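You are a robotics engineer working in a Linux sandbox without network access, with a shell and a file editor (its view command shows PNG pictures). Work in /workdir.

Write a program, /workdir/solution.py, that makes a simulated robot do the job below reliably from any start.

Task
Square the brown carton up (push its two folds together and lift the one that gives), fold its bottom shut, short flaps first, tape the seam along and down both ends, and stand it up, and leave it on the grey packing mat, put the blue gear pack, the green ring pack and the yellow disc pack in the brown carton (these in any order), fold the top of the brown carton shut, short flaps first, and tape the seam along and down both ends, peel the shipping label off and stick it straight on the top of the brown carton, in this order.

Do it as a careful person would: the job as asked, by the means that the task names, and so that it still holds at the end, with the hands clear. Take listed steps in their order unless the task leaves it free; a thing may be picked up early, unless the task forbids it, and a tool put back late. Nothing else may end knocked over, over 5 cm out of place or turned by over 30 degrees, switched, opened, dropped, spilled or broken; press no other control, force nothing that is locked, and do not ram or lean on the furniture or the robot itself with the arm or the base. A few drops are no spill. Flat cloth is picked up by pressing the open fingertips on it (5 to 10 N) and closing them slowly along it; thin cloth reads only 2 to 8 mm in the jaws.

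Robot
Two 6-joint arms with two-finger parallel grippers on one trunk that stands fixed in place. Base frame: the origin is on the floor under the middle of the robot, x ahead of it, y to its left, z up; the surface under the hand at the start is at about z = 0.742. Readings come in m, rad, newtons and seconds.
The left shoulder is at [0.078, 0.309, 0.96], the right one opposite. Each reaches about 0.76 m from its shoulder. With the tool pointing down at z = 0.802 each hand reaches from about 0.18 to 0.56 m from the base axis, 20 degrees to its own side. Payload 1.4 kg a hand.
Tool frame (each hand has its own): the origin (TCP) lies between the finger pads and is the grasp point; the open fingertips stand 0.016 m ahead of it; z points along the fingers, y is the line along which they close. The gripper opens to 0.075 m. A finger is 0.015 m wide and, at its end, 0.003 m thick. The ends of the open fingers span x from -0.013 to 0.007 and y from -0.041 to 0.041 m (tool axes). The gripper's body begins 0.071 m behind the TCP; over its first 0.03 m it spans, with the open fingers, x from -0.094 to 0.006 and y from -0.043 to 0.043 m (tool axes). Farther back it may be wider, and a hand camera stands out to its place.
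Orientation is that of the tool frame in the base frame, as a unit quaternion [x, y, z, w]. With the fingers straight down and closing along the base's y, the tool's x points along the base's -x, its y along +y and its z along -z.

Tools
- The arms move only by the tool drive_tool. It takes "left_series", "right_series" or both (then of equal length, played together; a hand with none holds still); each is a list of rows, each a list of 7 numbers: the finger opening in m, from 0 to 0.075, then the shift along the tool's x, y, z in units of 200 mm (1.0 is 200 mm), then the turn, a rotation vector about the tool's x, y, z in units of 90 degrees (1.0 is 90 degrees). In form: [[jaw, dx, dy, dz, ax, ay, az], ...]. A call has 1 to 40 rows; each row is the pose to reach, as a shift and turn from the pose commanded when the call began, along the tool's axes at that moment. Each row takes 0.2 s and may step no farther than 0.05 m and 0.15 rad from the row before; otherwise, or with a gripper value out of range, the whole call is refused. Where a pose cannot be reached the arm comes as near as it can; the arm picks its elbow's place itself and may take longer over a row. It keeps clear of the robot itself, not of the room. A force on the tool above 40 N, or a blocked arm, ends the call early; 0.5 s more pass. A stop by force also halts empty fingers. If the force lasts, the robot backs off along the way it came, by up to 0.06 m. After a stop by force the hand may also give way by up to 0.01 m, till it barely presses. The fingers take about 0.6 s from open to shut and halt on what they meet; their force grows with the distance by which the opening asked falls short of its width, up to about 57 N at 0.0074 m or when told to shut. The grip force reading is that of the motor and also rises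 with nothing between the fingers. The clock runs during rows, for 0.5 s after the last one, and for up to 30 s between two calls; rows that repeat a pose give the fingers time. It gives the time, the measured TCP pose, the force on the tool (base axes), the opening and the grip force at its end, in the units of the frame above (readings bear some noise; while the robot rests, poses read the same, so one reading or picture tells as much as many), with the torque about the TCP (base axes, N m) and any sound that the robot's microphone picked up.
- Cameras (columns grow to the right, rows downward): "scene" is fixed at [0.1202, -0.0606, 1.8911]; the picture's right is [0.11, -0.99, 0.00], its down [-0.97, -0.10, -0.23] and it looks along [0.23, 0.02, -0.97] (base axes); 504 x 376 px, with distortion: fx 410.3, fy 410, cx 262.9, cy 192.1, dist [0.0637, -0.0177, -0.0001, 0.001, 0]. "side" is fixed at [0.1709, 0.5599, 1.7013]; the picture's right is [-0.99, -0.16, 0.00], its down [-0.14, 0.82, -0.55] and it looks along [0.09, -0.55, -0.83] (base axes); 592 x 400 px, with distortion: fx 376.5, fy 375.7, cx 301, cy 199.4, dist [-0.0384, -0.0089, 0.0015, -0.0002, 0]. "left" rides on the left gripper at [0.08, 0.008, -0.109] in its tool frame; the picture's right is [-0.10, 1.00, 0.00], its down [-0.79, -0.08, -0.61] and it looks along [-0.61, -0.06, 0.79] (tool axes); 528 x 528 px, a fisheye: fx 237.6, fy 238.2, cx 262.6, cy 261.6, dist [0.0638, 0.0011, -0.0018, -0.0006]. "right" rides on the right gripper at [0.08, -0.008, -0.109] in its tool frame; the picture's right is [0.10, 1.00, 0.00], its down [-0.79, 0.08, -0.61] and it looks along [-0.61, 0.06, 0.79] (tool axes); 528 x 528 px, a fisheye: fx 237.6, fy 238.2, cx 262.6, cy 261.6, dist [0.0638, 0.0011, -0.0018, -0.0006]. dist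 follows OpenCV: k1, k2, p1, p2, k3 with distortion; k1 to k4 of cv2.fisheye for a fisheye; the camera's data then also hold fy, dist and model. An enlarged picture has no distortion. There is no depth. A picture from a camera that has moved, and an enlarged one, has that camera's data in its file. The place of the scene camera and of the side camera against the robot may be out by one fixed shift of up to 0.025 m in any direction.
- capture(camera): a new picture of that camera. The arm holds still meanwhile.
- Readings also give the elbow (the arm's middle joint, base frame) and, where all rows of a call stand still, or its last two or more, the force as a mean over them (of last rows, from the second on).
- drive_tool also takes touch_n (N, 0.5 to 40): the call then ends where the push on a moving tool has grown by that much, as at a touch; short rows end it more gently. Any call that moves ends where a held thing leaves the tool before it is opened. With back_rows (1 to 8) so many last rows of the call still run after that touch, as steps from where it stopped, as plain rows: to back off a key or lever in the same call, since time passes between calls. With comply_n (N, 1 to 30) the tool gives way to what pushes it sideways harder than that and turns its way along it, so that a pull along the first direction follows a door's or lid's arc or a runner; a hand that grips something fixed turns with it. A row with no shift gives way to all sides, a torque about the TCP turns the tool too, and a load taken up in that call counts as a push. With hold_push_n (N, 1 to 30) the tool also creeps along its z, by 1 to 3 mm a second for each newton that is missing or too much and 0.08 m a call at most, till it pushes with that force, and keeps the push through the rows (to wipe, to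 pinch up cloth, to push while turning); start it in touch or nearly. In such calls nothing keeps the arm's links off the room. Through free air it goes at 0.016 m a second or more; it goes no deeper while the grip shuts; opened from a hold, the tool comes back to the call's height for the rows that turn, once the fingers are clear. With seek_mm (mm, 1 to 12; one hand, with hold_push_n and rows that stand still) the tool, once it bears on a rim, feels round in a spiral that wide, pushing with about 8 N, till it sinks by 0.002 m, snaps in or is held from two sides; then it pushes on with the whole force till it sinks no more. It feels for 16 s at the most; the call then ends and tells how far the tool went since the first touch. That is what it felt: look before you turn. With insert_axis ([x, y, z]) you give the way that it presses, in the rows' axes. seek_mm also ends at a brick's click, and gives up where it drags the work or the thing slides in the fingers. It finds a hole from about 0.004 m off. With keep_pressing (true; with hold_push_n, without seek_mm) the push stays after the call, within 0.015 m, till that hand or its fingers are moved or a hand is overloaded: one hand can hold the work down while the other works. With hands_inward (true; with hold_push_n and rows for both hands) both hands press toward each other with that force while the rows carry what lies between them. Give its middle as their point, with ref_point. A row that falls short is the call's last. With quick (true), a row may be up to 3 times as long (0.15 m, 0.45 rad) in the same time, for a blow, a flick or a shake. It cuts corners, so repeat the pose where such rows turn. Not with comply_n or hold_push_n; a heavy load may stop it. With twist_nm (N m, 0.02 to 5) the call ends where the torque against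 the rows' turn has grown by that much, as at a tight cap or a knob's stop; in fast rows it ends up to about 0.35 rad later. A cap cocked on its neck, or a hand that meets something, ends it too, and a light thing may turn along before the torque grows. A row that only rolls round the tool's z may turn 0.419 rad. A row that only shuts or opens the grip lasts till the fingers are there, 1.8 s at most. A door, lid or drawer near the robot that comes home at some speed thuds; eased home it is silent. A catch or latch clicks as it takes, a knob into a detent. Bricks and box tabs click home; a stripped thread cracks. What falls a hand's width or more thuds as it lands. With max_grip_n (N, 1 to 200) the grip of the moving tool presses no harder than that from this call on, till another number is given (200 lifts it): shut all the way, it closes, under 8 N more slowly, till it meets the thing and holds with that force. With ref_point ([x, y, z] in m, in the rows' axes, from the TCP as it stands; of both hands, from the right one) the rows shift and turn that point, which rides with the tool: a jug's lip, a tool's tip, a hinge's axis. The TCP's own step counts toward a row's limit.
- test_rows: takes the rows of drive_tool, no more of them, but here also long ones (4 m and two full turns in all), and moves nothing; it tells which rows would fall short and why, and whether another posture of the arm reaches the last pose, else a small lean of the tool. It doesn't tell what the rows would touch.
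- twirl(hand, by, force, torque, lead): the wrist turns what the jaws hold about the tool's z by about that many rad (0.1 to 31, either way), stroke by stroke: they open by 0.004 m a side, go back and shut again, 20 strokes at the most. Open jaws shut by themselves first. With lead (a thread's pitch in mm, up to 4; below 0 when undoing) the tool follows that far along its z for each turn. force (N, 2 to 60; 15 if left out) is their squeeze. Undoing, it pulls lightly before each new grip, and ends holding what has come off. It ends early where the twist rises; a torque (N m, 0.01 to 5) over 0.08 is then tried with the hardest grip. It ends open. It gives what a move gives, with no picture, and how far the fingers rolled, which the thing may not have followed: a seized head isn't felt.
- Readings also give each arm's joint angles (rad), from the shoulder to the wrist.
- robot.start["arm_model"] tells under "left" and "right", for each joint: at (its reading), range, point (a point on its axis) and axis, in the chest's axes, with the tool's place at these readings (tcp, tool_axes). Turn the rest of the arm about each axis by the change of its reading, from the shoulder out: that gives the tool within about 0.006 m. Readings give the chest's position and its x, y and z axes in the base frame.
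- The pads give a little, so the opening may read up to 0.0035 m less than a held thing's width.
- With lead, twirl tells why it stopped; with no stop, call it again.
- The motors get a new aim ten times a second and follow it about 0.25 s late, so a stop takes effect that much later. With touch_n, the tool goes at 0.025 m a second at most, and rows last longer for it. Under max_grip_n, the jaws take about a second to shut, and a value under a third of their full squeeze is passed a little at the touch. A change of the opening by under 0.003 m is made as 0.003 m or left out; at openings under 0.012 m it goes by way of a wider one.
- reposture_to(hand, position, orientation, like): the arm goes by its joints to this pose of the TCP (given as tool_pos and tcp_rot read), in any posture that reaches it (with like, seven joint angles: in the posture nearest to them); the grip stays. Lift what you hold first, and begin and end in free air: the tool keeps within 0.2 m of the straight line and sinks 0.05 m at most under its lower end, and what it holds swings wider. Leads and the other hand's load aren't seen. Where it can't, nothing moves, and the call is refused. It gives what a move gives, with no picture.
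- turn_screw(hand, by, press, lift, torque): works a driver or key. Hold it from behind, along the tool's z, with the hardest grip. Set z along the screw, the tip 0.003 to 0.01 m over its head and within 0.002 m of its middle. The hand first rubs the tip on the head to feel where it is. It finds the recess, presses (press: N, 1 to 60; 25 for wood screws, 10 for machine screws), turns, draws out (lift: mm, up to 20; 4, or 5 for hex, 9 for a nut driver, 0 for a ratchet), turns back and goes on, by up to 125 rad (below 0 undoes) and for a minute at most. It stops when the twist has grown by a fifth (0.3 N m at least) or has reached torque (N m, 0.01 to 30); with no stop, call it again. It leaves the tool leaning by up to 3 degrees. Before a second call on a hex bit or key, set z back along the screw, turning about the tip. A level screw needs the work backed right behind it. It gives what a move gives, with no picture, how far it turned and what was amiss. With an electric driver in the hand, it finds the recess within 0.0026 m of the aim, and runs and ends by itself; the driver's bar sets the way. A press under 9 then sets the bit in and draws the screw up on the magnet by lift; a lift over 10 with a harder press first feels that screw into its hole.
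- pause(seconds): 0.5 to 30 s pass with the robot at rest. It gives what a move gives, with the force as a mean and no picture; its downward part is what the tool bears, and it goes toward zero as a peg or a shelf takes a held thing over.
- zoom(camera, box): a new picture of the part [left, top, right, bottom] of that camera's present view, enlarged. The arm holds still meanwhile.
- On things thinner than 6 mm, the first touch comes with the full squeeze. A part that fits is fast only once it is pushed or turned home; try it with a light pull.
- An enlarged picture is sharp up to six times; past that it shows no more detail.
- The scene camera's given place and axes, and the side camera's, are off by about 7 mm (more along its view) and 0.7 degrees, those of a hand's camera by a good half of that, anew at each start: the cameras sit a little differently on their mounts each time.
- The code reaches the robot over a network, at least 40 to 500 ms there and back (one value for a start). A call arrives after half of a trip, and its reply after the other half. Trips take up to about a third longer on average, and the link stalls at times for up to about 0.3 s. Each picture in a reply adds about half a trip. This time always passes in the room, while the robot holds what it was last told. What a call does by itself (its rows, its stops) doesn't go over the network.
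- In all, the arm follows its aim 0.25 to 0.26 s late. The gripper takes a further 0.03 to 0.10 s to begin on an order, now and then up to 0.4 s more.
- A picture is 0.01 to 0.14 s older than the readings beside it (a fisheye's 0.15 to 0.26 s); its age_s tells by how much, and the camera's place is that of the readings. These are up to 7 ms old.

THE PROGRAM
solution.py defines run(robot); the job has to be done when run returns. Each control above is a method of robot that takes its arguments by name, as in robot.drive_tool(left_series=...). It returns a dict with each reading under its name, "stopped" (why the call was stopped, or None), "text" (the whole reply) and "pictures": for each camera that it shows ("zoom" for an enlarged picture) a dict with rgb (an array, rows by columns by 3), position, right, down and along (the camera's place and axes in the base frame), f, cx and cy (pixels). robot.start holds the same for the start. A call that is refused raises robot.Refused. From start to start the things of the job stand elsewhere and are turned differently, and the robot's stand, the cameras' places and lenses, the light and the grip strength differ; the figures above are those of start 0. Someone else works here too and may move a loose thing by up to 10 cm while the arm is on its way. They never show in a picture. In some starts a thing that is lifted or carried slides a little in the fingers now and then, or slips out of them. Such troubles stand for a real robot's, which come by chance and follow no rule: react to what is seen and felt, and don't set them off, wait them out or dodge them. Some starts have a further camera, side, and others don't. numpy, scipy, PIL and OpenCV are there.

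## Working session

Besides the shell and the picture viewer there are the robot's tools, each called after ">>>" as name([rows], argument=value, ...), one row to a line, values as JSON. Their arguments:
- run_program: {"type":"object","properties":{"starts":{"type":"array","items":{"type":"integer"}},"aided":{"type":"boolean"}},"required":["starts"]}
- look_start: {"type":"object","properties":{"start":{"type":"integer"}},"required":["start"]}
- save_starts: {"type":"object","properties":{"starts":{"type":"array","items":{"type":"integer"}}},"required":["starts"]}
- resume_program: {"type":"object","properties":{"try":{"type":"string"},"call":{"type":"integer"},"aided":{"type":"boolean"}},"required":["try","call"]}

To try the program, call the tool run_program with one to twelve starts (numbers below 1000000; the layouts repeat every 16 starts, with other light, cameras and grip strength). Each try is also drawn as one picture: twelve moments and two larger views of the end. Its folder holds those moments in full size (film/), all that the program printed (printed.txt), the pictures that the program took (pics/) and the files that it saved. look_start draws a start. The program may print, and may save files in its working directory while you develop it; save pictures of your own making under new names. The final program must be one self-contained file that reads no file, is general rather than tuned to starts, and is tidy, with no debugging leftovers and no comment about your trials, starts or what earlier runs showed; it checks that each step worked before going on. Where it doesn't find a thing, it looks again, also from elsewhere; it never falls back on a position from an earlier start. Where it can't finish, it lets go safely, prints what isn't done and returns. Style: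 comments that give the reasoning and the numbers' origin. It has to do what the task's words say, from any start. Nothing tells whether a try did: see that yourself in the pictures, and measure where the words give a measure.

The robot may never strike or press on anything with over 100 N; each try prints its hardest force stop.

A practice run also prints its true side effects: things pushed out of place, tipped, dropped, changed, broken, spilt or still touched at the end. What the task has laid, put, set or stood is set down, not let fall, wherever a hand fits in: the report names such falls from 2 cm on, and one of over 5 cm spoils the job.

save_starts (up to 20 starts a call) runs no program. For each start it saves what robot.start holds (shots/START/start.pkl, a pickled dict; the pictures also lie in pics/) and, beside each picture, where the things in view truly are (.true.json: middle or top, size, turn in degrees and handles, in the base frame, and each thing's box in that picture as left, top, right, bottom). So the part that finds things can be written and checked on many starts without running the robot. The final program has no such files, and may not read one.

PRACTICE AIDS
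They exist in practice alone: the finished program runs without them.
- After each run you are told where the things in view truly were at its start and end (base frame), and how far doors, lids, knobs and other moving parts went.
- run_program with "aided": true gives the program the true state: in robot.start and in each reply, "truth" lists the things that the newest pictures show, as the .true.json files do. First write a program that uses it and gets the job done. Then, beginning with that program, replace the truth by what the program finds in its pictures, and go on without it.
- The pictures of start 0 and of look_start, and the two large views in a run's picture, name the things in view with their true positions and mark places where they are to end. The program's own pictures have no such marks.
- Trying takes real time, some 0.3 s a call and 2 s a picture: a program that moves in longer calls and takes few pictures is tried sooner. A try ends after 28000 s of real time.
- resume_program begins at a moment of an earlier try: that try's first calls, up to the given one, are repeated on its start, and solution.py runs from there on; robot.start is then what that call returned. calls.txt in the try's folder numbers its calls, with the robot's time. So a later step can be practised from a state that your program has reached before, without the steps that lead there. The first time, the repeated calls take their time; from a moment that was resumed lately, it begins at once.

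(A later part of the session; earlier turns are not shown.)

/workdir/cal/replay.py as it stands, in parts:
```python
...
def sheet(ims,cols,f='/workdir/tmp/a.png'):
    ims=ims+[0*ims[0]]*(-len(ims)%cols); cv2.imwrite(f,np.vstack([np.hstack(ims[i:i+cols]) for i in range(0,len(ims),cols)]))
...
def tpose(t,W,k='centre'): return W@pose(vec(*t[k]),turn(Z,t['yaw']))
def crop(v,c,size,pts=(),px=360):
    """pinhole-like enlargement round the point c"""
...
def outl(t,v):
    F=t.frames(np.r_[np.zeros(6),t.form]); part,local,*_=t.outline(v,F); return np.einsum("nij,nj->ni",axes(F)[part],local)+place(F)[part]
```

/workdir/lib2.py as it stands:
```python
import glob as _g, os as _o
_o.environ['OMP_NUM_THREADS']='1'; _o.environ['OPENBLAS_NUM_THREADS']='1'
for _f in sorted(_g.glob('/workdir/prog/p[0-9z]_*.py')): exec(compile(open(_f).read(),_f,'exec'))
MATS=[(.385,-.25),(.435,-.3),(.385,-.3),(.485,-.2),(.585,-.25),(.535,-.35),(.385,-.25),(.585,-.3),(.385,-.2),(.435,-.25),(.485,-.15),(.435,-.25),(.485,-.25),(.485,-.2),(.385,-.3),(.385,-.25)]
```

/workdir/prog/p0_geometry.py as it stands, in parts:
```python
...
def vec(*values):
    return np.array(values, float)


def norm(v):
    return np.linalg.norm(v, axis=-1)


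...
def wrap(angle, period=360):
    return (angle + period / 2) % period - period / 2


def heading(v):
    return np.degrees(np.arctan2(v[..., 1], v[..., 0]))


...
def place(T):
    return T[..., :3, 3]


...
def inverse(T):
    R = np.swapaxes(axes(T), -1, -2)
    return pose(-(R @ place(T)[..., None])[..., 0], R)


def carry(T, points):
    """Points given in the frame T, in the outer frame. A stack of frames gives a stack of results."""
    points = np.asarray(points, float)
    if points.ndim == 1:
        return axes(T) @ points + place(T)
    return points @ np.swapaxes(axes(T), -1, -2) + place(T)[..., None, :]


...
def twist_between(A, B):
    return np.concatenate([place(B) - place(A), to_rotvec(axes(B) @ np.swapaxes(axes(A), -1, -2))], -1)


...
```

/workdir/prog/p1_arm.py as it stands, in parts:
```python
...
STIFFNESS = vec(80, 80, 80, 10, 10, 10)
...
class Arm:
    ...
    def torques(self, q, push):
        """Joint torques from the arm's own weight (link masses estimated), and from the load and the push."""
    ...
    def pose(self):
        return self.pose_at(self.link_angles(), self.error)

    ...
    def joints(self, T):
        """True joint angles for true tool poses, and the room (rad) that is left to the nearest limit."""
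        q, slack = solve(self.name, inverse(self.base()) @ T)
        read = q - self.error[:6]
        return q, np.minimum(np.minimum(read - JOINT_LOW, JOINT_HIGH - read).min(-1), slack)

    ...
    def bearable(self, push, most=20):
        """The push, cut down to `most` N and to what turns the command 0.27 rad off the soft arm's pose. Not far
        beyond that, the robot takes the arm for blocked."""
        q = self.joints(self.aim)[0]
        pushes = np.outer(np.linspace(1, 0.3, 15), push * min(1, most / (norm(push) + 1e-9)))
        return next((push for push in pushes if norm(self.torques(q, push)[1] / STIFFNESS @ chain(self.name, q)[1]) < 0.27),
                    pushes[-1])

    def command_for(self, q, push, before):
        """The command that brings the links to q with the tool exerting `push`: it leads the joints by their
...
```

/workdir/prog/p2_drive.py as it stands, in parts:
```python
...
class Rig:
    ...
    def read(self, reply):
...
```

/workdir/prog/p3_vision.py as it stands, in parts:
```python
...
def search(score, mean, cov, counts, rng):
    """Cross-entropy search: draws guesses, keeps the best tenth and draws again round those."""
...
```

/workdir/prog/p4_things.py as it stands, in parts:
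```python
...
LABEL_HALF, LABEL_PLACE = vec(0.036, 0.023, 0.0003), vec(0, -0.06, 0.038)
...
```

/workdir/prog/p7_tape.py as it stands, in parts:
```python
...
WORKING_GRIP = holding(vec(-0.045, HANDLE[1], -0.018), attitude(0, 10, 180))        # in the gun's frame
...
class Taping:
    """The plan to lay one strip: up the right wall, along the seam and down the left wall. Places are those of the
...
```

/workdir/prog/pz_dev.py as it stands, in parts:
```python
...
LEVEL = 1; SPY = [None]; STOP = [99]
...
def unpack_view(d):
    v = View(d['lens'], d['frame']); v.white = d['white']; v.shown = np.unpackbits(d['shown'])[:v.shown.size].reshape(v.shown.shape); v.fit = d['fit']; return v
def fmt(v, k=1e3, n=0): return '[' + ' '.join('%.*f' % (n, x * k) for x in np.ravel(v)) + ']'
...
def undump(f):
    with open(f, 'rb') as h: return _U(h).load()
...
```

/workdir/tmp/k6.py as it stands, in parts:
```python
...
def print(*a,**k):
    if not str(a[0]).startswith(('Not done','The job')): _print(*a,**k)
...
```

```bash
cd /workdir; cat > tmp/b1.py <<'EOF'
exec(open('/workdir/cal/replay.py').read())
class S: fake=1; n=0
SPY[0]=S; LEVEL=0
import re
for s in (51,52,53,54,55,58,59,60,61,63):
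    L=open('/workdir/runs/105_start%d/log.txt'%s).read()
    for name in ('front bottom','front top'):
        m=re.search(r'== fold the %s flap at call (\d+)'%name,L)
        job,T=undump('/workdir/runs/105_start%d/state_%s.pkl'%(s,m.group(1))); rig=job.rig; g=job.gun
        rig.things.remove(g); rig.right.held=g; rig.right.load=inverse(WORKING_GRIP)
        t=Taping(rig,job.carton,not job.packed); a=rig.left; way,a.point=t.hold; a.aim=way[1]
        push=a.bearable(13*(0.17*t.top[:3,0]-Z)); q=a.joints(a.aim)[0]
        c0=a.command_for(q,0*Z,q); c1=a.command_for(q,push,q); tw=twist_between(c0,c1)
        print(s,name,fmt(push,1,1),'pos %.0f rot %.3f'%(norm(tw[:3])*1e3,norm(tw[3:])),fmt(tw[:3]),fmt(a.torques(q,push)[1]/STIFFNESS,1,2),fmt(q,1,2))
EOF
python3 tmp/b1.py
```

```text
51 front bottom [0.3 -2.2 -13.0] pos 95 rot 0.282 [-33 32 -84] [-0.01 -0.08 -0.05 -0.10 -0.03 0.00] [0.72 0.62 1.31 0.59 1.17 -0.47]
51 front top [0.1 -2.2 -13.0] pos 93 rot 0.259 [-35 36 -78] [-0.01 -0.08 -0.05 -0.09 -0.05 0.00] [0.71 0.74 1.40 0.46 1.06 -0.65]
52 front bottom [0.2 -2.2 -13.0] pos 101 rot 0.294 [-34 33 -90] [-0.01 -0.08 -0.05 -0.11 -0.03 -0.00] [0.75 0.66 1.25 0.59 1.17 -0.46]
52 front top [0.2 -2.2 -13.0] pos 116 rot 0.313 [-47 37 -100] [-0.01 -0.09 -0.05 -0.12 -0.03 -0.00] [0.65 0.91 1.13 0.44 1.14 -0.47]
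53 front bottom [0.1 -2.0 -11.7] pos 107 rot 0.301 [-30 34 -96] [-0.01 -0.08 -0.05 -0.12 -0.04 0.00] [0.80 0.72 1.21 0.46 1.12 -0.41]
53 front top [0.2 -1.9 -11.0] pos 118 rot 0.308 [-36 42 -104] [-0.01 -0.08 -0.05 -0.13 -0.03 0.00] [0.85 0.97 1.10 0.26 1.21 -0.28]
54 front bottom [0.3 -2.2 -13.0] pos 97 rot 0.282 [-30 32 -86] [-0.01 -0.08 -0.05 -0.10 -0.04 0.00] [0.74 0.67 1.23 0.63 1.14 -0.49]
54 front top [0.2 -2.2 -13.0] pos 95 rot 0.259 [-36 35 -80] [-0.01 -0.08 -0.05 -0.09 -0.04 0.00] [0.74 0.77 1.34 0.48 1.12 -0.57]
55 front bottom [0.2 -2.2 -13.0] pos 87 rot 0.264 [-30 29 -76] [-0.01 -0.08 -0.05 -0.11 -0.04 -0.00] [0.70 0.66 1.25 0.61 1.10 -0.56]
55 front top [0.2 -1.9 -11.1] pos 114 rot 0.305 [-45 37 -98] [-0.01 -0.08 -0.05 -0.13 -0.02 -0.00] [0.72 0.93 1.14 0.28 1.23 -0.30]
58 front bottom [0.3 -2.2 -13.0] pos 85 rot 0.260 [-34 35 -70] [-0.01 -0.08 -0.05 -0.11 -0.04 0.00] [0.76 0.63 1.27 0.61 1.15 -0.49]
58 front top [0.2 -2.2 -13.0] pos 93 rot 0.254 [-34 36 -79] [-0.01 -0.08 -0.05 -0.08 -0.04 0.00] [0.73 0.78 1.31 0.53 1.09 -0.65]
59 front bottom [0.3 -2.2 -13.0] pos 98 rot 0.287 [-31 32 -88] [-0.01 -0.08 -0.05 -0.10 -0.04 0.00] [0.73 0.66 1.25 0.62 1.13 -0.50]
59 front top [0.2 -2.2 -13.0] pos 95 rot 0.257 [-34 36 -81] [-0.01 -0.08 -0.05 -0.08 -0.04 0.00] [0.73 0.78 1.31 0.51 1.09 -0.63]
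60 front bottom [0.3 -2.2 -13.0] pos 100 rot 0.298 [-37 33 -86] [-0.01 -0.09 -0.05 -0.11 -0.03 -0.00] [0.72 0.66 1.26 0.57 1.21 -0.41]
60 front top [0.3 -2.2 -13.0] pos 90 rot 0.246 [-34 33 -76] [-0.01 -0.08 -0.05 -0.08 -0.04 0.00] [0.71 0.82 1.25 0.56 1.13 -0.62]
61 front bottom [0.3 -2.2 -13.0] pos 103 rot 0.305 [-37 35 -89] [-0.01 -0.09 -0.06 -0.12 -0.02 -0.00] [0.76 0.63 1.30 0.54 1.25 -0.36]
61 front top [0.2 -2.2 -13.0] pos 93 rot 0.255 [-34 34 -79] [-0.01 -0.08 -0.05 -0.08 -0.05 0.00] [0.71 0.80 1.28 0.54 1.07 -0.67]
63 front bottom [0.2 -2.2 -13.0] pos 103 rot 0.306 [-36 35 -90] [-0.01 -0.09 -0.05 -0.12 -0.04 0.00] [0.72 0.68 1.26 0.54 1.13 -0.46]
63 front top [0.2 -2.2 -13.0] pos 90 rot 0.247 [-34 33 -77] [-0.01 -0.08 -0.05 -0.08 -0.04 0.00] [0.73 0.83 1.24 0.56 1.11 -0.62]
```

```bash
cd /workdir; for s in 52 53; do awk '/== fold the front top/{f=1} f' runs/105_start$s/log.txt | grep "^    h \|watch" | cut -c1-150 | head -12; done; grep -c "blocked" runs/105_start*/log.txt | tr '\n' ' '; echo; awk '/== put the gun back/{f=1} f' runs/105_start63/log.txt | cut -c1-200 | head -40;  awk '/== put the gun back/{f=1} f' runs/105_start53/log.txt | cut -c1-200 | head -40
```

```text
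    h 681 35 [3 -2 -3] 1 [0 -0 -0] 
    h 682 55 [6 -3 4] 4 [0 -1 -5] [585 -163 794] -86 t90 bbf=90 fbf=90 lbf=90 rbf=90 btf=52 ftf=57 ltf=95 rtf=96 rw=87
    h 684 55 [6 -4 3] 6 [0 -1 -5] [585 -163 794] -86 t90 bbf=90 fbf=90 lbf=90 rbf=90 btf=52 ftf=58 ltf=95 rtf=96 rw=87
    h 686 55 [6 -3 2] 8 [0 -1 -5] [585 -163 794] -86 t90 bbf=90 fbf=90 lbf=90 rbf=90 btf=52 ftf=59 ltf=95 rtf=96 rw=87
    h 688 55 [6 -3 1] 10 [0 -1 -5] [585 -163 794] -86 t90 bbf=90 fbf=90 lbf=90 rbf=90 btf=54 ftf=60 ltf=95 rtf=96 rw=87
    h 690 66 [7 1 -1] 9 [0 -2 -9] [585 -163 794] -86 t90 bbf=90 fbf=90 lbf=90 rbf=90 btf=70 ftf=71 ltf=95 rtf=96 rw=87
    h 692 78 [5 -1 -8] 10 [0 -2 -12] [585 -163 794] -86 t90 bbf=90 fbf=90 lbf=90 rbf=90 btf=89 ftf=90 ltf=95 rtf=96 rw=87
    h 694 90 [10 5 2] 7 [0 -2 -12] [585 -163 794] -86 t90 bbf=90 fbf=90 lbf=90 rbf=90 btf=90 ftf=90 ltf=95 rtf=96 rw=87
    h 696 90 [10 5 2] 4 [0 -2 -12] [585 -163 794] -86 t90 bbf=90 fbf=90 lbf=90 rbf=90 btf=90 ftf=90 ltf=95 rtf=96 rw=87
    h 698 90 [10 3 2] 2 [0 -2 -12] [585 -163 794] -86 t90 bbf=90 fbf=90 lbf=90 rbf=90 btf=90 ftf=90 ltf=95 rtf=96 rw=87
    h 700 90 [8 1 2] 1 [0 -2 -12] [585 -163 794] -86 t90 bbf=90 fbf=90 lbf=90 rbf=90 btf=90 ftf=90 ltf=95 rtf=96 rw=87
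   watch 702 l[1 -8 2][3 -2 11] bbf=90 fbf=90 lbf=90 rbf=90 btf=90 ftf=90 ltf=95 rtf=96 bw=93 lw=87 rw=87
    h 697 35 [2 -4 -2] 3 [0 -0 -0] 
    h 698 35 [0 4 4] -0 [0 -0 -0] 
    h 699 35 [2 -1 -2] 1 [0 -0 -0] 
    h 700 55 [4 -2 5] 2 [0 -1 -5] [531 -252 794] -84 t90 bbf=90 fbf=90 lbf=90 rbf=90 btf=53 ftf=52 ltf=92 rtf=93 rw=87
    h 702 55 [3 -1 1] 3 [0 -1 -7] [531 -252 794] -84 t90 bbf=90 fbf=90 lbf=90 rbf=90 btf=56 ftf=57 ltf=92 rtf=93 rw=87
    h 704 66 [4 -3 -1] 6 [0 -2 -9] [531 -252 794] -84 t90 bbf=90 fbf=90 lbf=90 rbf=90 btf=69 ftf=70 ltf=92 rtf=93 rw=87
    h 706 66 [4 -3 -2] 8 [0 -2 -9] [531 -252 794] -84 t90 bbf=90 fbf=90 lbf=90 rbf=90 btf=70 ftf=71 ltf=92 rtf=93 rw=87
    h 708 66 [3 -3 -3] 10 [0 -2 -9] [531 -252 794] -84 t90 bbf=90 fbf=90 lbf=90 rbf=90 btf=71 ftf=72 ltf=92 rtf=93 rw=87
    h 710 78 [6 4 -0] 7 [0 -2 -11] [531 -252 794] -84 t90 bbf=90 fbf=90 lbf=90 rbf=90 btf=82 ftf=79 ltf=92 rtf=93 rw=87
    h 712 78 [5 4 -5] 4 [0 -2 -11] [531 -252 794] -84 t90 bbf=90 fbf=90 lbf=90 rbf=90 btf=86 ftf=85 ltf=92 rtf=93 rw=87
    h 714 78 [6 3 -6] 2 [0 -2 -11] [531 -252 794] -84 t90 bbf=90 fbf=90 lbf=90 rbf=90 btf=88 ftf=86 ltf=92 rtf=93 rw=87
    h 716 78 [4 -1 -9] 3 [0 -2 -11] [531 -252 794] -84 t90 bbf=90 fbf=90 lbf=90 rbf=90 btf=90 ftf=90 ltf=92 rtf=93 rw=87
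runs/105_start50/log.txt:0 runs/105_start51/log.txt:0 runs/105_start52/log.txt:0 runs/105_start53/log.txt:0 runs/105_start54/log.txt:0 runs/105_start55/log.txt:14 runs/105_start58/log.txt:0 runs/105_start59/log.txt:0 runs/105_start60/log.txt:0 runs/105_start61/log.txt:0 runs/105_start62/log.txt:0 runs/105_start63/log.txt:0 
== put the gun back at call 743, t 1413, real 2222
   white area 0.00
  saw 745 carton 0.82 [432 -169 796] yaw -87.3 [93 90 91 95 92 94 92 92 111] moved [0 0 0] [0.0 0.0 0.0]
      err [-0.6 0.5 1.8] 0.1 bbf=90 fbf=90 lbf=90 rbf=90 btf=90 ftf=90 ltf=92 rtf=93 bw=93 lw=87 rw=87
   fits [0.30 0.48]
   fits [0.30 0.48 0.52]
   fits [0.36 0.36]
   fits [0.36 0.36 0.39]
   fits [0.45 0.31]
   fits [0.45 0.31 0.47]
  saw 759 feeder 0.47 [647 1 774] yaw -65.4 [] moved [-4 -7 -2] [0.5 -0.8 0.0]
   plan l peel the label 0.07 [3 -22 62 1 -1 -1] 0:j6+ 1:carton3#23=1 3:j6+ 4:reach
  saw 762 feeder 0.44 [650 5 776] yaw -67.1 [] moved [3 5 2] [-0.1 0.2 -1.7]
   label gap 0.0
== peeled at call 769, t 1468, real 2295
  saw 771 carton 0.86 [432 -168 795] yaw -87.4 [93 90 91 95 92 94 92 92 111] moved [-1 1 -0] [-0.2 -0.1 -0.1]
      err [-1.2 0.8 1.5] 0.0 bbf=90 fbf=90 lbf=90 rbf=90 btf=90 ftf=90 ltf=92 rtf=93 bw=93 lw=87 rw=87
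  saw 796 carton 0.84 [433 -169 795] yaw -87.3 [93 90 91 95 92 94 92 92 111] moved [1 -1 -0] [0.2 0.2 0.1]
      err [0.1 0.2 1.3] 0.1 bbf=90 fbf=90 lbf=90 rbf=90 btf=90 ftf=90 ltf=92 rtf=93 bw=93 lw=87 rw=87
   white area 0.00
  saw 798 carton 0.84 [433 -169 795] yaw -87.3 [93 90 91 95 92 94 92 92 111] moved [0 0 0] [0.0 0.0 0.0]
      err [0.1 0.2 1.3] 0.1 bbf=90 fbf=90 lbf=90 rbf=90 btf=90 ftf=90 ltf=92 rtf=93 bw=93 lw=87 rw=87
   fits [0.37 0.35]
   fits [0.37 0.35 0.35]
   fits [0.45 0.46]
   fits [0.45 0.46 0.47]
   fits [0.20 0.13]
   fits [0.20 0.13 0.57]
  saw 812 feeder 0.57 [129 77 777] yaw 56.6 [] moved [-521 72 2] [0.5 -0.1 123.6]
  saw 815 feeder 0.02 [129 78 777] yaw 56.5 [] moved [0 1 -0] [0.0 -0.0 -0.1]
Trouble with the step 'stick the label on': the feeder is no longer where it was.
   white area 0.00
  saw 823 carton 0.84 [433 -169 795] yaw -87.3 [93 90 91 95 92 94 92 92 111] moved [0 0 0] [0.0 0.0 0.0]
      err [0.1 0.2 1.3] 0.1 bbf=90 fbf=90 lbf=90 rbf=90 btf=90 ftf=90 ltf=92 rtf=93 bw=93 lw=87 rw=87
   fits [0.00 0.02]
   fits [0.00 0.02 0.45]
   fits [0.33 0.27]
   fits [0.33 0.27 0.32]
   fits [0.47 0.24]
   fits [0.47 0.24 0.47]
== put the gun back at call 811, t 1460, real 2187
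   white area 0.00
  saw 813 carton 0.77 [458 -266 795] yaw -84.0 [92 95 90 92 92 92 101 89 107] moved [0 0 0] [0.0 0.0 0.0]
      err [0.5 -1.8 1.2] 0.2 bbf=90 fbf=90 lbf=90 rbf=90 btf=90 ftf=90 ltf=92 rtf=93 bw=93 lw=87 rw=87
   fits [0.51 0.41]
   fits [0.51 0.41 0.42]
  saw 821 feeder 0.71 [706 -45 780] yaw -89.8 [] moved [12 -2 3] [-0.4 -0.6 0.4]
  saw 824 feeder 0.24 [704 -43 778] yaw -89.1 [] moved [-2 2 -2] [0.2 0.1 0.8]
Trouble with the step 'stick the label on': the feeder is no longer where it was.
   white area 0.00
  saw 832 carton 0.77 [458 -266 795] yaw -84.0 [92 95 90 92 92 92 101 89 107] moved [0 0 0] [0.0 0.0 0.0]
      err [0.5 -1.8 1.2] 0.2 bbf=90 fbf=90 lbf=90 rbf=90 btf=90 ftf=90 ltf=92 rtf=93 bw=93 lw=87 rw=87
   fits [0.20 0.52]
   fits [0.20 0.52 0.51]
   fits [0.60 0.48]
  saw 840 feeder 0.60 [696 -44 776] yaw -90.4 [] moved [-10 0 -4] [0.5 0.2 -0.5]
  saw 843 feeder 0.56 [695 -44 774] yaw -90.0 [] moved [-1 1 -2] [0.1 0.1 0.3]
   label gap 0.0004
== peeled at call 850, t 1531, real 2274
  saw 852 carton 0.75 [457 -266 796] yaw -84.1 [92 95 90 91 92 92 101 89 107] moved [-1 -0 0] [-0.1 0.1 -0.1]
      err [-0.3 -1.5 1.4] 0.0 bbf=90 fbf=90 lbf=90 rbf=90 btf=90 ftf=90 ltf=92 rtf=93 bw=93 lw=87 rw=87
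   fits [0.62 0.61]
   fits [0.62 0.61 0.60]
  saw 877 carton 0.70 [458 -266 796] yaw -83.6 [92 95 90 91 92 92 101 89 107] moved [1 1 1] [0.4 0.1 0.5]
      err [0.8 -0.4 1.9] 0.5 bbf=90 fbf=90 lbf=90 rbf=90 btf=90 ftf=90 ltf=92 rtf=93 bw=93 lw=87 rw=87
   white area 0.98
  saw 879 carton 0.70 [458 -266 796] yaw -83.6 [92 95 90 91 92 92 101 89 107] moved [0 0 0] [0.0 0.0 0.0]
      err [0.8 -0.4 1.9] 0.5 bbf=90 fbf=90 lbf=90 rbf=90 btf=90 ftf=90 ltf=92 rtf=93 bw=93 lw=87 rw=87
== stick the label on at call 879, t 1605, real 2386
== leave the carton on the mat at call 879, t 1605, real 2386
The job is done.
END real 2395 cpu 77
```

```bash
cd /workdir; cat > tmp/f1.py <<'EOF'
exec(open('/workdir/cal/replay.py').read())
SPY[0]=None
import re
ims=[]
for s in (51,52,53,54,58,59,61,63):
    L=open('/workdir/runs/105_start%d/log.txt'%s).read()
    print(s,re.search(r'feeder [\d.]+',L).group(0),re.findall(r'label gap [\d.e-]+',L))
    for k,n in enumerate(re.findall(r'saw (\d+) feeder',L)[:4]):
        d=undump('/workdir/runs/105_start%d/look_%s.pkl'%(s,n)); t=d['thing']; W=d['mat']@pose(-vec(*d['truth']['grey packing mat']['top']))
        tr=tpose(d['truth']['shipping label'],W); lab=t.pose@pose(LABEL_PLACE)
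        print('   ',n,'%.2f'%t.share,fmt(carry(inverse(tr),place(lab)),n=1),'%.1f'%wrap(heading(lab[:3,0])-heading(tr[:3,0])))
        if s in (63,53,51) and k<4:
            v=unpack_view(d['views'][0]); ims.append(crop(v,place(t.pose) if k<2 or s!=63 else place(tr),.3,[(outl(t,v),(0,0,255))],px=300))
sheet(ims,4)
EOF
python3 tmp/f1.py; sed -n '/^COLOURS/,/^def search/p' prog/p3_vision.py
```

```text
51 feeder 0.66 ['label gap 0.0003']
    762 0.54 [4.5 0.5 0.5] -0.4
    765 0.44 [-0.9 2.1 0.8] -1.1
52 feeder 0.80 ['label gap 0.0002']
    800 0.52 [3.0 2.0 1.0] -0.1
    803 0.63 [0.2 -0.5 1.9] -0.4
53 feeder 0.71 ['label gap 0.0004']
    821 0.71 [2.8 11.8 2.7] 0.3
    824 0.24 [1.9 10.1 1.0] 1.1
    840 0.60 [2.2 2.4 -0.9] -0.2
    843 0.56 [1.7 1.7 -2.4] 0.1
54 feeder 0.57 ['label gap 0.0003']
    822 0.60 [1.8 1.8 -1.8] -0.5
    825 0.64 [-0.1 3.0 0.8] -0.3
58 feeder 0.70 ['label gap 0.0001']
    744 0.66 [-2.9 -2.0 1.5] -0.3
    747 0.58 [-0.4 -0.4 1.2] -0.6
59 feeder 0.62 ['label gap 0.0003']
    745 0.56 [-0.0 0.7 -0.3] 0.1
    748 0.52 [-0.3 4.0 -0.8] 0.0
61 feeder 0.66 ['label gap 0.0003']
    776 0.63 [6.2 2.0 -1.7] -0.2
    779 0.73 [2.1 4.9 -0.3] -0.3
63 feeder 0.62 ['label gap 0.0']
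    759 0.47 [0.5 7.6 -0.1] 2.0
    762 0.44 [-4.2 12.3 2.0] 0.3
    812 0.57 [-223.3 -331.7 75.4] 123.9
    815 0.02 [-223.6 -331.2 75.4] 123.9
COLOURS = {"card": ((0.11, 0.34), (0.17, 0.56), (-2.4, 9)),
           "blue": ((-0.9, -0.17), (-0.9, -0.15), (-2.4, 9)),
           "green": ((-1.0, -0.2), (0.05, 0.7), (-2.4, 9)),
           "yellow": ((-0.12, 0.3), (0.62, 2.0), (-2.4, 9)),
           "orange": ((0.32, 0.75), (0.55, 1.4), (-2.4, 9)),
           "red": ((0.55, 1.8), (-0.15, 0.5), (-2.4, 9)),
           "dark": ((-0.2, 0.1), (-0.25, 0.15), (-9, -0.72)),
           "white": ((-0.15, 0.15), (-0.2, 0.2), (-0.5, 9))}
MAT_TINT = vec(-0.04, -0.05)


class View:
    """A picture of a hand's fisheye camera, and where that camera truly stood."""

    def __init__(self, picture, frame):
        self.lens, self.frame = picture, frame
        self.rgb = cv2.GaussianBlur(picture["rgb"].astype(np.float32), (0, 0), 0.6)
        self.log = np.log(cv2.GaussianBlur(self.rgb, (0, 0), 0.7) + 2)
        self.white, self.masks = np.zeros(2), {}
        rows, columns = np.indices(self.rgb.shape[:2])
        self.shown = (np.hypot(columns - picture["cx"], rows - picture["cy"]) < 1.16 * picture["f"]).astype(np.uint8)
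        self.light = np.percentile(self.log[self.shown > 0, 1], 92)

    def project(self, points):
        p = (points - place(self.frame)) @ axes(self.frame)
        off_axis = norm(p[..., :2]) + 1e-12
        angle = np.minimum(np.arctan2(off_axis, p[..., 2]), 1.7)
        radius = angle * np.polyval([*self.lens["dist"][::-1], 1], angle ** 2)
        focal = vec(self.lens["f"], self.lens["fy"])
        return p[..., :2] * (radius / off_axis)[..., None] * focal + (self.lens["cx"], self.lens["cy"])

    @staticmethod
    def sample(image, pixels):
        """The image's values at any array of pixels; zero outside."""
        flat = pixels.reshape(-1, 2).astype(np.float32)
        grid = np.resize(flat, (len(flat) // 1024 + 1, 1024, 2))
        values = cv2.remap(image, grid, None, cv2.INTER_LINEAR)
        return values.reshape(-1, *image.shape[2:])[:len(flat)].reshape(pixels.shape[:-1] + image.shape[2:])

    def sees(self, points):
        return self.sample(self.shown, self.project(points)) > 0

    def hide(self, spheres):
        """Blanks an arm: its spheres, and the hulls of both fingers and of the gripper's body."""
        distance = norm(spheres[:, :3] - place(self.frame))
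        pixels = self.project(spheres[:, :3]).astype(np.int32)
        for first, last in ((0, 28), (28, 56), (56, 71)):
            hull = cv2.convexHull(pixels[first:last])
            if self.lens["f"] * 1.6 > np.ptp(hull, axis=0).max() or distance[first:last].max() < 0.25:
                cv2.fillConvexPoly(self.shown, hull, 0)
        for pixel, radius, away in zip(pixels, spheres[:, 3] + 0.004, distance):
            if away > 0.09:     # nearer ones are the camera and its stalk
                cv2.circle(self.shown, pixel.tolist(), int(self.lens["f"] * radius / away) + 2, 0, -1)

    def hide_box(self, frame, half):
        """Blanks a box, patch by patch of its top and its +x side, since straight lines are bent in the picture."""
        rim = np.array([(x, 0, 1) for x in np.linspace(-1, 1, 8)] + [(1, 0, -1)])
        pixels = self.project(carry(frame, half * (rim + np.linspace(-Y, Y, 20)[:, None])))
        for i, j in np.ndindex(19, 8):
            patch = pixels[i:i + 2, j:j + 2].reshape(4, 2)
            if norm(patch - (self.lens["cx"], self.lens["cy"])).min() < 1.3 * self.lens["f"]:
                cv2.fillConvexPoly(self.shown, cv2.convexHull(patch.astype(np.int32)), 0)

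    def tint(self, log):
        return -np.diff(log, axis=-1) - self.white

    def coloured(self, log, colour, pale=False):
        """Which pixels have the colour. With `pale`, a strong colour may be washed out by its gloss."""
        low, high = np.transpose(COLOURS[colour])
        if pale and colour not in ("card", "dark", "white"):
            low[:2], high[:2] = np.minimum(low, 0.4 * low)[:2], np.maximum(high, 0.4 * high)[:2]
        values = np.concatenate([self.tint(log), log.max(-1, keepdims=True) - self.light], -1)
        # An overexposed channel is in truth brighter than it reads, so a ratio may be larger, too.
        glare = np.concatenate([log[..., :2] > math.log(246), log[..., :1] > 9], -1) * np.maximum(low, 0) * 0.6
        return ((values > low - glare) & (values < high)).all(-1)

    def shows(self, points, colour):
        """+1 where a point's pixel has the colour, -1 where it hasn't, 0 where the picture can't tell."""
        if colour not in self.masks:
            mask = self.coloured(self.log, colour).astype(np.uint8) * self.shown
            if colour in ("blue", "green", "yellow"):       # the packs' white labels count as part of them
                mask = cv2.morphologyEx(mask, cv2.MORPH_CLOSE, np.ones((3, 3)))
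                for contour in cv2.findContours(mask, cv2.RETR_EXTERNAL, cv2.CHAIN_APPROX_SIMPLE)[0]:
                    cv2.fillConvexPoly(mask, cv2.convexHull(contour), 1)
            self.masks[colour] = (2 * mask.astype(np.float32) - 1) * self.shown
        return self.sample(self.masks[colour], self.project(points))

    def edges(self, points, along, outward, reach, accept):
        """Searches across the image of each edge point, `reach` pixels either way, for the nearest strong step
        whose colours inside and outside pass `accept`. Gives pixels, normals, and which were found."""
        pixels = self.project(points)
        tangent = unit(self.project(points + 0.001 * along) - pixels)
        normal = tangent[:, ::-1] * (-1, 1)
        normal *= np.sign(((self.project(points + 0.001 * outward) - pixels) * normal).sum(1))[:, None]
        offsets = np.arange(-reach - 3, reach + 3.1, 0.5)
        line = pixels[:, None] + offsets[:, None] * normal[:, None]
        rgb = sum(self.sample(self.rgb, line + k * tangent[:, None]) for k in (-1.5, 0, 1.5)) / 3
        log, shown = np.log(rgb + 2), self.sample(self.shown, line) > 0
        size = norm(rgb[:, 4:] - rgb[:, :-4])[:, 3:-3]
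        before, here, after = size[:, :-2], size[:, 1:-1], size[:, 2:]
        contrast = here / (norm(rgb[:, 6:-6]) + 20)
        good = (here > before) & (here >= after) & (contrast > 0.04) & shown[:, :-12] & shown[:, 12:]
        good &= accept(log[:, 1:-11], log[:, 11:-1])
        score = good * np.minimum(contrast, 0.15) * np.exp(-(offsets[6:-6] / reach) ** 2)
        pick = np.arange(len(points)), score.argmax(1)
        peak = (before[pick] - after[pick]) / (before[pick] - 2 * here[pick] + after[pick] - 1e-6)
        found = offsets[6:-6][pick[1]] + 0.25 * np.clip(peak, -1, 1)
        return pixels + found[:, None] * normal, normal, good[pick]


def search(score, mean, cov, counts, rng):
```

View /workdir/tmp/a.png

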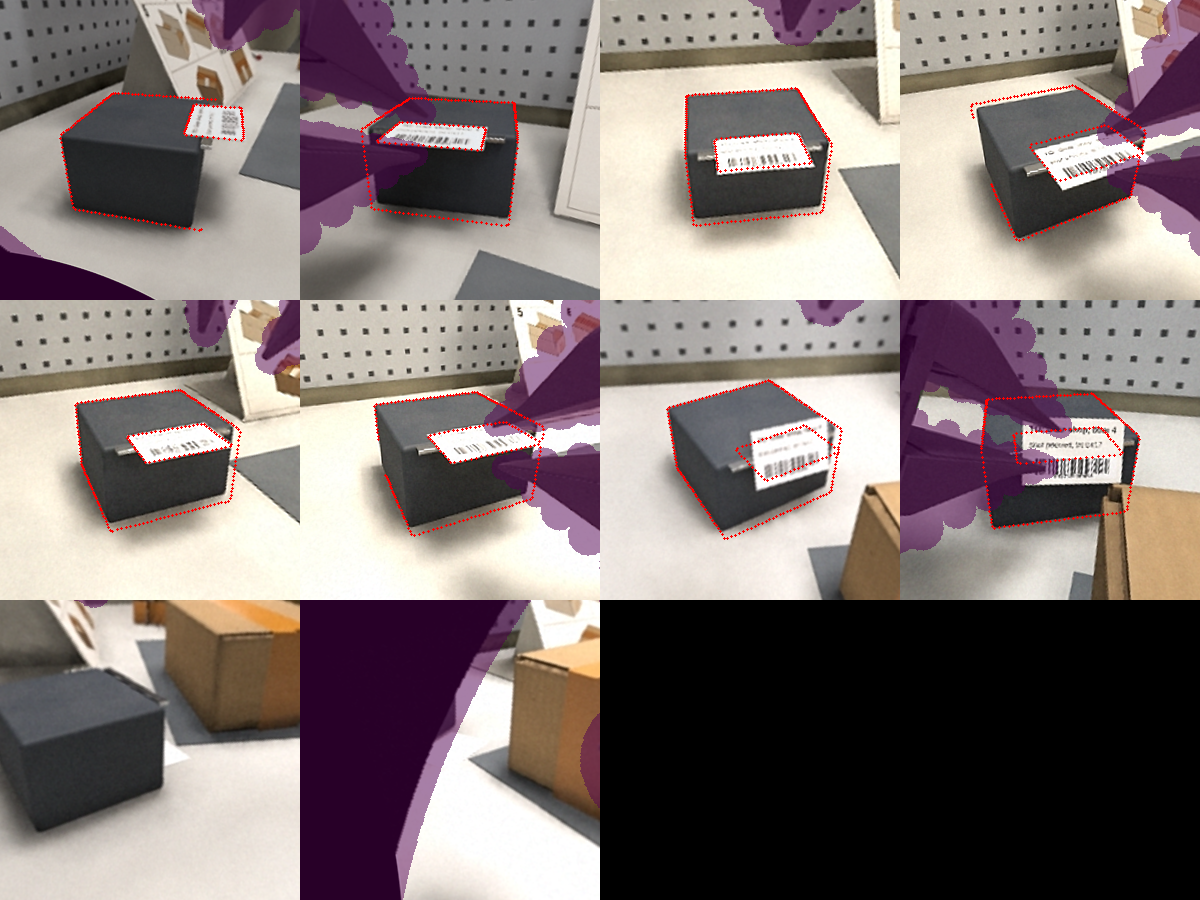

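```bash
cd /workdir; cat > tmp/f2.py <<'EOF'
exec(open('/workdir/cal/replay.py').read())
SPY[0]=None
import re
for s in sys.argv[2:]:
    last=None
    fs=sorted(glob.glob('/workdir/runs/%s/look_*.pkl'%s)+glob.glob('/workdir/runs/%s/check_*.pkl'%s),key=lambda f:int(f.split('_')[-1][:-4]))
    for f in fs:
        t=undump(f)['truth'].get(sys.argv[1])
        k=t and (t.get('centre'),t.get('yaw'),t.get('tilt'))
        if k!=last: print(f.split('runs/')[1],k); last=k
EOF
python3 tmp/f2.py 'shipping label' 105_start63; grep "^==" runs/105_start63/log.txt | cut -c1-80
```

```text
105_start63/look_29.pkl ([0.585, -0.022, 0.815], -65.0, 0)
105_start63/look_67.pkl ([0.586, -0.026, 0.812], -67.0, 69)
105_start63/look_771.pkl ([0.572, -0.034, 0.74], -67.0, 180)
== find the things at call 29, t 48, real 75
== make room at call 29, t 48, real 75
== slide the flat carton into reach at call 43, t 78, real 112
== square the carton up at call 67, t 127, real 186
== stand it on its top at call 81, t 170, real 243
== fold the left bottom flap at call 134, t 259, real 378
== fold the right bottom flap at call 168, t 315, real 474
== fold the back bottom flap at call 182, t 342, real 513
== fold the front bottom flap at call 196, t 370, real 554
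== tape the bottom at call 290, t 566, real 894
== lay the gun aside at call 290, t 566, real 894
== stand the carton up at call 337, t 644, real 1020
== put the green pack in at call 394, t 768, real 1193
== put the blue pack in at call 426, t 824, real 1281
== put the yellow pack in at call 457, t 884, real 1366
== fold the left top flap at call 483, t 920, real 1420
== fold the right top flap at call 509, t 966, real 1487
== fold the back top flap at call 523, t 998, real 1534
== fold the front top flap at call 537, t 1027, real 1580
== tape the top at call 741, t 1409, real 2217
== put the gun back at call 743, t 1413, real 2222
== peeled at call 769, t 1468, real 2295
```

```bash
cd /workdir; sed -n 1,32p runs/105_start63/log.txt | cut -c1-170; sed -n '/^def pinch/,/^def stand_up/p' prog/p5_carton.py; python3 tmp/f2.py 'shipping label' $(cd runs; ls -d 10[245]_start*) | awk '{n[substr($1,1,11)]++; l[substr($1,1,11)]=l[substr($1,1,11)] " | " $0} END{for(k in n) if(n[k]>1) print substr(l[k],1,230)}' | grep -v "0.84[67]"
```

```text
   found carton 0.86 gun 0.82 feeder 0.62 green pack 0.88 blue pack 0.92 yellow pack 0.78
  saw 29 carton 0.86 [389 -261 821] yaw -117.1 [2 0 0 0 -0 0 0 -0 -0] moved [0 0 0] [0.0 0.0 0.0]
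      err [1.9 -0.4 0.4] 0.2 bbf=0 fbf=0 lbf=0 rbf=-0 btf=0 ftf=0 ltf=0 bw=178 lw=2
== find the things at call 29, t 48, real 75
== make room at call 29, t 48, real 75
    check 31 0.96 0.86 [-1 1 0]
    check 35 0.84 0.84 [-2 1 -0]
   lag [-4 0 -0][3 -6 -0][5 -2 -1] [2 -0 0][-3 -2 -0][-4 -2 1]
   lag [-4 0 -0][3 -6 -0][5 -2 -1] [2 -0 0][-3 -2 -0][-4 -2 1]
  saw 43 carton 0.96 [425 -237 821] yaw -97.5 [2 1 0 -0 -1 -0 0 -1 -0] moved [0 -3 1] [-0.0 -0.0 -1.5]
      err [-1.1 -0.1 0.4] -0.2 bbf=0 fbf=0 lbf=0 rbf=-0 btf=0 ftf=0 ltf=0 bw=178 lw=2 rw=2
== slide the flat carton into reach at call 43, t 78, real 112
    check 46 0.97 0.97 [-2 -0 0]
    check 47 0.94 0.92 [-2 1 -0]
    pin 57 0 [-2.2 -120.9 6.3] l[-2 3 0]F[-5 6 11] r[1 -1 1]F[-0 -1 2] [441 -164 744] -98 t0 bbf=0 fbf=-0 lbf=0 rbf=-0 btf=0 ftf=0 ltf=0 rw=2
    pin 60 30 [-2.2 -118.9 6.5] l[-0 3 1]F[-4 4 10] r[4 -23 -2]F[-0 -6 -1] [444 -161 744] -97 t0 bbf=0 fbf=-0 lbf=0 rbf=-0 btf=0 ftf=0 ltf=0 rw=28
  saw 67 carton 0.85 [443 -168 821] yaw -96.4 [83 2 -1 -1 0 -0 0 -2 -0] moved [9 3 0] [0.3 -0.0 1.2]
      err [-0.5 -0.2 0.6] 0.0 bbf=0 fbf=-0 lbf=1 rbf=-1 btf=-1 ftf=0 ltf=0 rtf=-0 bw=97 lw=83 rw=83
== square the carton up at call 67, t 127, real 186
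    check 71 0.85 0.85 [-0 -1 -0]
  saw 81 carton 0.78 [432 -171 868] yaw -83.5 [85 3 -0 -0 -2 1 0 1 4] moved [-8 -6 0] [0.1 0.2 2.0]
      err [0.0 -0.7 0.1] -0.1 bbf=1 fbf=0 lbf=1 rbf=-1 btf=1 ftf=0 ltf=4 rtf=-0 bw=95 lw=85 rw=85
== stand it on its top at call 81, t 170, real 243
    check 84 0.73 0.73 [-0 -0 2]
    check 88 0.65 0.65 [-0 -0 2]
   watch 93 l[2 -3 3][-4 3 0] r[2 -6 -2][-1 -2 0] bbf=1 fbf=4 lbf=1 rbf=0 btf=1 ftf=0 ltf=4 rtf=-0 bw=90 lw=90 rw=90
  saw 103 carton 0.79 [430 -166 869] yaw -82.6 [90 1 0 2 0 1 0 -0 4] moved [-1 -1 1] [-0.0 -0.1 0.9]
      err [-0.3 -0.9 1.4] -0.2 bbf=1 fbf=1 lbf=1 rbf=0 btf=1 ftf=0 ltf=4 rtf=-0 bw=90 lw=90 rw=90
    check 106 0.84 0.84 [-1 2 -0]
    check 109 0.83 0.83 [0 -2 -0]
    t 113 0 r[-1 -4 -3]F[0 -2 -9] l[1 -0 1]F[0 -0 -0] [356 -175 868] -82 t90 bbf=1 fbf=1 lbf=2 rbf=0 btf=1 ftf=0 ltf=4 rtf=-0 rw=90
    t 114 1 r[-2 -1 -3]F[0 -2 -6] l[2 -0 1]F[0 -0 -0] 
def pinch(rig, arm, way):
    """Closes on a flap at the second pose of the way, from where the hand waits at the first."""
    arm.point, opening = 0 * Z, arm.jaw
    rig.move({arm: way[1]}, step=0.012, rest=1)
    rig.set_jaw(arm, 0, max_grip_n=200)
    if not 0.0005 < arm.gap < 0.007:        # the card reads about 0.003
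        rig.set_jaw(arm, opening)
        rig.move({arm: way[0]})
        raise Mishap("the flap wasn't caught")


def slide_flat(rig, carton, goal):
    """Takes the flat carton between two fingertips, by its folds or its flaps' edges, and slides it toward the
    goal, turning it by 40 degrees at most. Pressed on from above, it would stick to the mat."""
    by = np.clip(wrap(heading(goal[:3, 0]) - carton.yaw), -40, 40)
    flanks = np.array([(x, y, -1) for x in (0, -1) for y in (-0.47, 0.47)]).T      # the shut fingers' edges

    def grip(arm, feet, quarters, offset, choosy):
        rightward, forward = (turn(Z, -90 * quarters) @ v for v in (X, Y))
        inward = -MIRROR[arm.name] * rightward
        spot = offset * forward - inward * (LONG_CREASE + FLAP if quarters % 2 else (LENGTH + WIDTH) / 2)
        low = spot[0] < -0.1        # the right part of the flat stands 5 mm off the mat
        spot[2] = 0 if low else 0.0055
        track = np.vstack([carry(feet[0], spot - 0.016 * inward + [0.035 * Z, 0 * Z]), carry(feet, spot)])
        normals, ahead = axes(feet) @ inward, track[-1] - track[2]

        def make(azimuth, tilt, roll):
            R = attitude(heading(track[4] - ARM_BASE[arm.name]) + azimuth, tilt, roll)
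            points = leading(R, normals[2])
            rise = rise_of(R, points)
            # The tip has to meet the low edge with its very end, or with a flank that doesn't hang over it.
            good = ((normals[::4] @ R @ flanks / (R @ flanks)[:, 2:]).max((1, 2)) < 0.3) & (rise < 0.0045 - 0.0025 * low)
            # A finger that is pushed along point first digs in where it touches the mat.
            firm = gripping(R, normals[0]) & gripping(R, normals[-1]) & (R[..., 2] @ ahead < 0.15 * norm(ahead) + 0.003)
            return only(good & (firm | (not choosy)), holding(track + rise[:, None, None] * Z, R[:, None], points[:, None])), points

        return *rig.plan(arm, "slide the carton", make, [(-140, 0, 140), (0, 25, 55), (-180, 180)],
                         dict.fromkeys((0, 1, 4, 6), {}), gap=0, but=["carton"], beside=FAR_AWAY), normals, 3 * normals - 1.5 * low * Z

    def plan(option):
        choosy, share, quarters, offset = option
        feet = blend(carton.foot, flat_pose(*place(goal)[:2], carton.yaw + by, MAT_Z), np.linspace(0, share, 5)[:, None])
        # No corner may swing into the leaflet's foot, 0.19 m behind the mat's middle and to the right of it.
        corners = carry(inverse(rig.mat) @ feet @ inverse(carton.foot), carton.corners())
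        excess = np.where(corners[..., 1] < 0.05, corners[..., 0] - 0.18, 0).max(1)
        feet = shifted(feet, -np.outer(np.maximum(excess - max(excess[0], 0), 0), X))
        return {arm: grip(arm, feet, quarters, offset, choosy) for arm in rig.arms}, feet[-1]

    askew = (carton.yaw + by / 2 + 90) / 90
    sides = sorted((n for n in range(-4, 5) if abs(n - askew) < 0.7), key=lambda n: abs(n - askew))
    grips, end = first_of(plan, list(itertools.product((True, False), (1, 0.5), sides, (0, -0.045, 0.045, -0.09, 0.09))))
    for arm, (way, arm.point, _, _) in grips.items():
        rig.travel(arm, way[0], 0)
        check_carton(rig, arm, carton)
        rig.settle(arm, way[1], step=0.012)
    rig.move({arm: shifted(way[2], 0.003 * normals[0]) for arm, (way, _, normals, _) in grips.items()},
             {arm: pushes[0] * Z for arm, (_, _, _, pushes) in grips.items()}, step=0.005)
    rig.move({arm: way[2:] for arm, (way, _, _, _) in grips.items()},
             {arm: pushes for arm, (_, _, _, pushes) in grips.items()}, step=0.01, least=3, rest=2)
    for _ in range(2):      # friction holds the soft arms back along the carton's edges
        along = np.cross(Z, grips[rig.left][2][-1])
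        behind = {arm: along * (along @ (carry(way[-1], arm.point) - arm.where())) for arm, (way, _, _, _) in grips.items()}
        note('   lag', *(fmt(b) + fmt(-arm.lag()) + fmt(arm.force, 1) for arm, b in behind.items()))  #dev
        if max(map(norm, behind.values())) > 0.004:
            rig.move({arm: shifted(arm.aim, lag) for arm, lag in behind.items()}, step=0.005, rest=1)
    rig.move({arm: shifted(way[-1], np.array([0 * Z, -0.01 * normals[-1], 0.04 * Z - 0.01 * normals[-1]]))
              for arm, (way, _, normals, _) in grips.items()}, {arm: np.zeros((3, 3)) for arm in grips}, least=2)
    carton.lay(*place(end)[:2], heading(end[:3, 0]), False)


def square_up(rig, carton):
    """The lower long flap stands 4 mm proud of the short flap above it. The left fingertip pins that ledge
    while the right hand pushes the right fold in and lifts it. The creases spring back by about 50 degrees,
    so the walls are led on to their stop at 135."""
    left, right = rig.arms
    shear = carton.form[0]
    wall = carton.foot @ pose(-X * WIDTH / 2 * cosd(shear))     # under the middle of the front wall
    ledge = -SHORT_CREASE - FLAP
    ledge -= SPOIL[0]  #dev
    swept = wall @ pose((-0.1, 0, 0.08)), vec(0.2, -ledge, 0.07)        # by the rising flaps

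    def make_pin(along, azimuth, tilt, roll):
        # The tip slides in just over the lower flap, till it has pushed the edge of the upper one on by 3 mm.
        R = attitude(carton.yaw + azimuth, tilt, roll)
        points = leading(R, wall[:3, 1])
        spots = np.c_[along, 0 * along + ledge, 0.0045 + rise_of(R, points)]
        track = spots[:, None] + [(0, -0.018, 0.025), (0, -0.014, 0), (0, 0.003, 0)]
        return holding(carry(wall, track), R[:, None], points[:, None]), points

    pin, left.point = rig.plan(left, "pin the carton", make_pin,
                               [(-0.03, 0.015, 0.022), (45, 65, 85), (35, 50, 56), (-105, -90, -75)],
                               {0: {}, 1: {}, 2: {"touched": [swept]}}, 0, gap=0, but=["carton"], beside=FAR_AWAY)

    # The lower one of the open right fingers slips under the fold and follows the right wall round its crease.
    angles = np.linspace(max(shear - 10, 0), 138, 15)
    radius = WIDTH - 0.012 - 0.0002 * np.minimum(angles, 90)
    arc = np.c_[LENGTH / 2 + radius * cosd(angles), 0 * angles, 0.003 + radius * sind(angles)]
    arc = np.vstack([arc[0] + (0.04, 0, 0.025), arc[0] + X * 0.035, arc])
    # Each of the four creases resists with some 0.2 N m more once it has yielded.
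    pushes = np.interp(angles, (20, 90), (0, 5))[:, None] * np.c_[-sind(angles), 0 * angles, cosd(angles)]

    def make_lift(across, azimuth, tilt, side):
        side = np.where(side > 0, 1, -1)
        lower = np.outer(side, Y) * (OPEN / 2 + 0.0015) + TIP
        R = attitude(carton.yaw + azimuth, tilt, 90 * side)
        return holding(carry(wall, across[:, None, None] * Y + arc), R[:, None], lower[:, None]), lower

    lift, right.point = rig.plan(right, "lift the fold", make_lift,
                                 [(-0.04, -0.025, 0.04), (110, 135, 160), (35, 45, 55), (-1, 1)],
                                 {0: {"but": ()}, 1: {}, 2: {}, 11: {}, 16: {}}, gap=OPEN, but=["carton"],
                                 beside=left.spheres(left.joints(pin[2])[0], 0))
    rig.travel(right, lift[0], OPEN)
    rig.travel(left, pin[0], 0)
    for arm in right, left:
        check_carton(rig, arm, carton)
    rig.settle(left, pin[1], step=0.012)
    rig.shift(left, place(pin[2]) - place(pin[1]), step=0.004)
    rig.move({left: shifted(pin[2], -Z * 0.002)}, {left: 2 * wall[:3, 1] - 8 * Z}, least=4, rest=1)
    rig.settle(right, lift[1], step=0.012)
    pushes = pushes @ axes(wall).T
    pinned(rig, carton, wall, 0)  #dev
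    rig.move({right: lift[2:6]}, {right: pushes[:4]}, step=0.005, rest=1)
    pinned(rig, carton, wall, angles[3])  #dev
    rig.move({right: lift[6:]}, {right: pushes[4:]}, step=0.008, rest=6)
    watch(rig, right, left)  #dev
    back = [k for k in range(13, -1, -1) if angles[k] > 65]
    rig.move({right: lift[2:][back]}, {right: 0 * Z}, step=0.012)
    rig.move({left: [pin[2], pin[0]], right: [right.aim, shifted(right.aim, wall[:3, 0] * 0.03)]},
             {left: np.zeros((2, 3))}, least=2)
    carton.pose = shifted(carton.pose, wall[:3, 0] * WIDTH / 2 * (cosd(84) - cosd(shear)))
    carton.form = carton.posed(shear=84).form


def stand_up(rig, carton, goal):
 | 104_start31/look_29.pkl ([0.585, -0.022, 0.815], -65.0, 0) | 104_start31/look_76.pkl ([0.589, -0.028, 0.818], -68.0, 78)
 | 102_start20/look_27.pkl ([0.686, 0.073, 0.815], -78.0, 0) | 102_start20/look_161.pkl ([0.687, 0.073, 0.815], -78.0, 0) | 102_start20/look_182.pkl ([0.644, 0.188, 0.74], 115.0, 1)
 | 104_start33/look_27.pkl ([0.531, 0.01, 0.815], -90.0, 0) | 104_start33/look_117.pkl ([0.531, 0.011, 0.815], -90.0, 0)
 | 104_start34/look_29.pkl ([0.552, -0.006, 0.815], -116.0, 0) | 104_start34/look_115.pkl ([0.561, 0.024, 0.815], -126.0, 0)
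 | 104_start25/look_27.pkl ([0.531, 0.06, 0.815], -90.0, 0) | 104_start25/look_95.pkl ([0.531, 0.061, 0.815], -90.0, 0)
 | 105_start63/look_29.pkl ([0.585, -0.022, 0.815], -65.0, 0) | 105_start63/look_67.pkl ([0.586, -0.026, 0.812], -67.0, 69) | 105_start63/look_771.pkl ([0.572, -0.034, 0.74], -67.0, 180)
```

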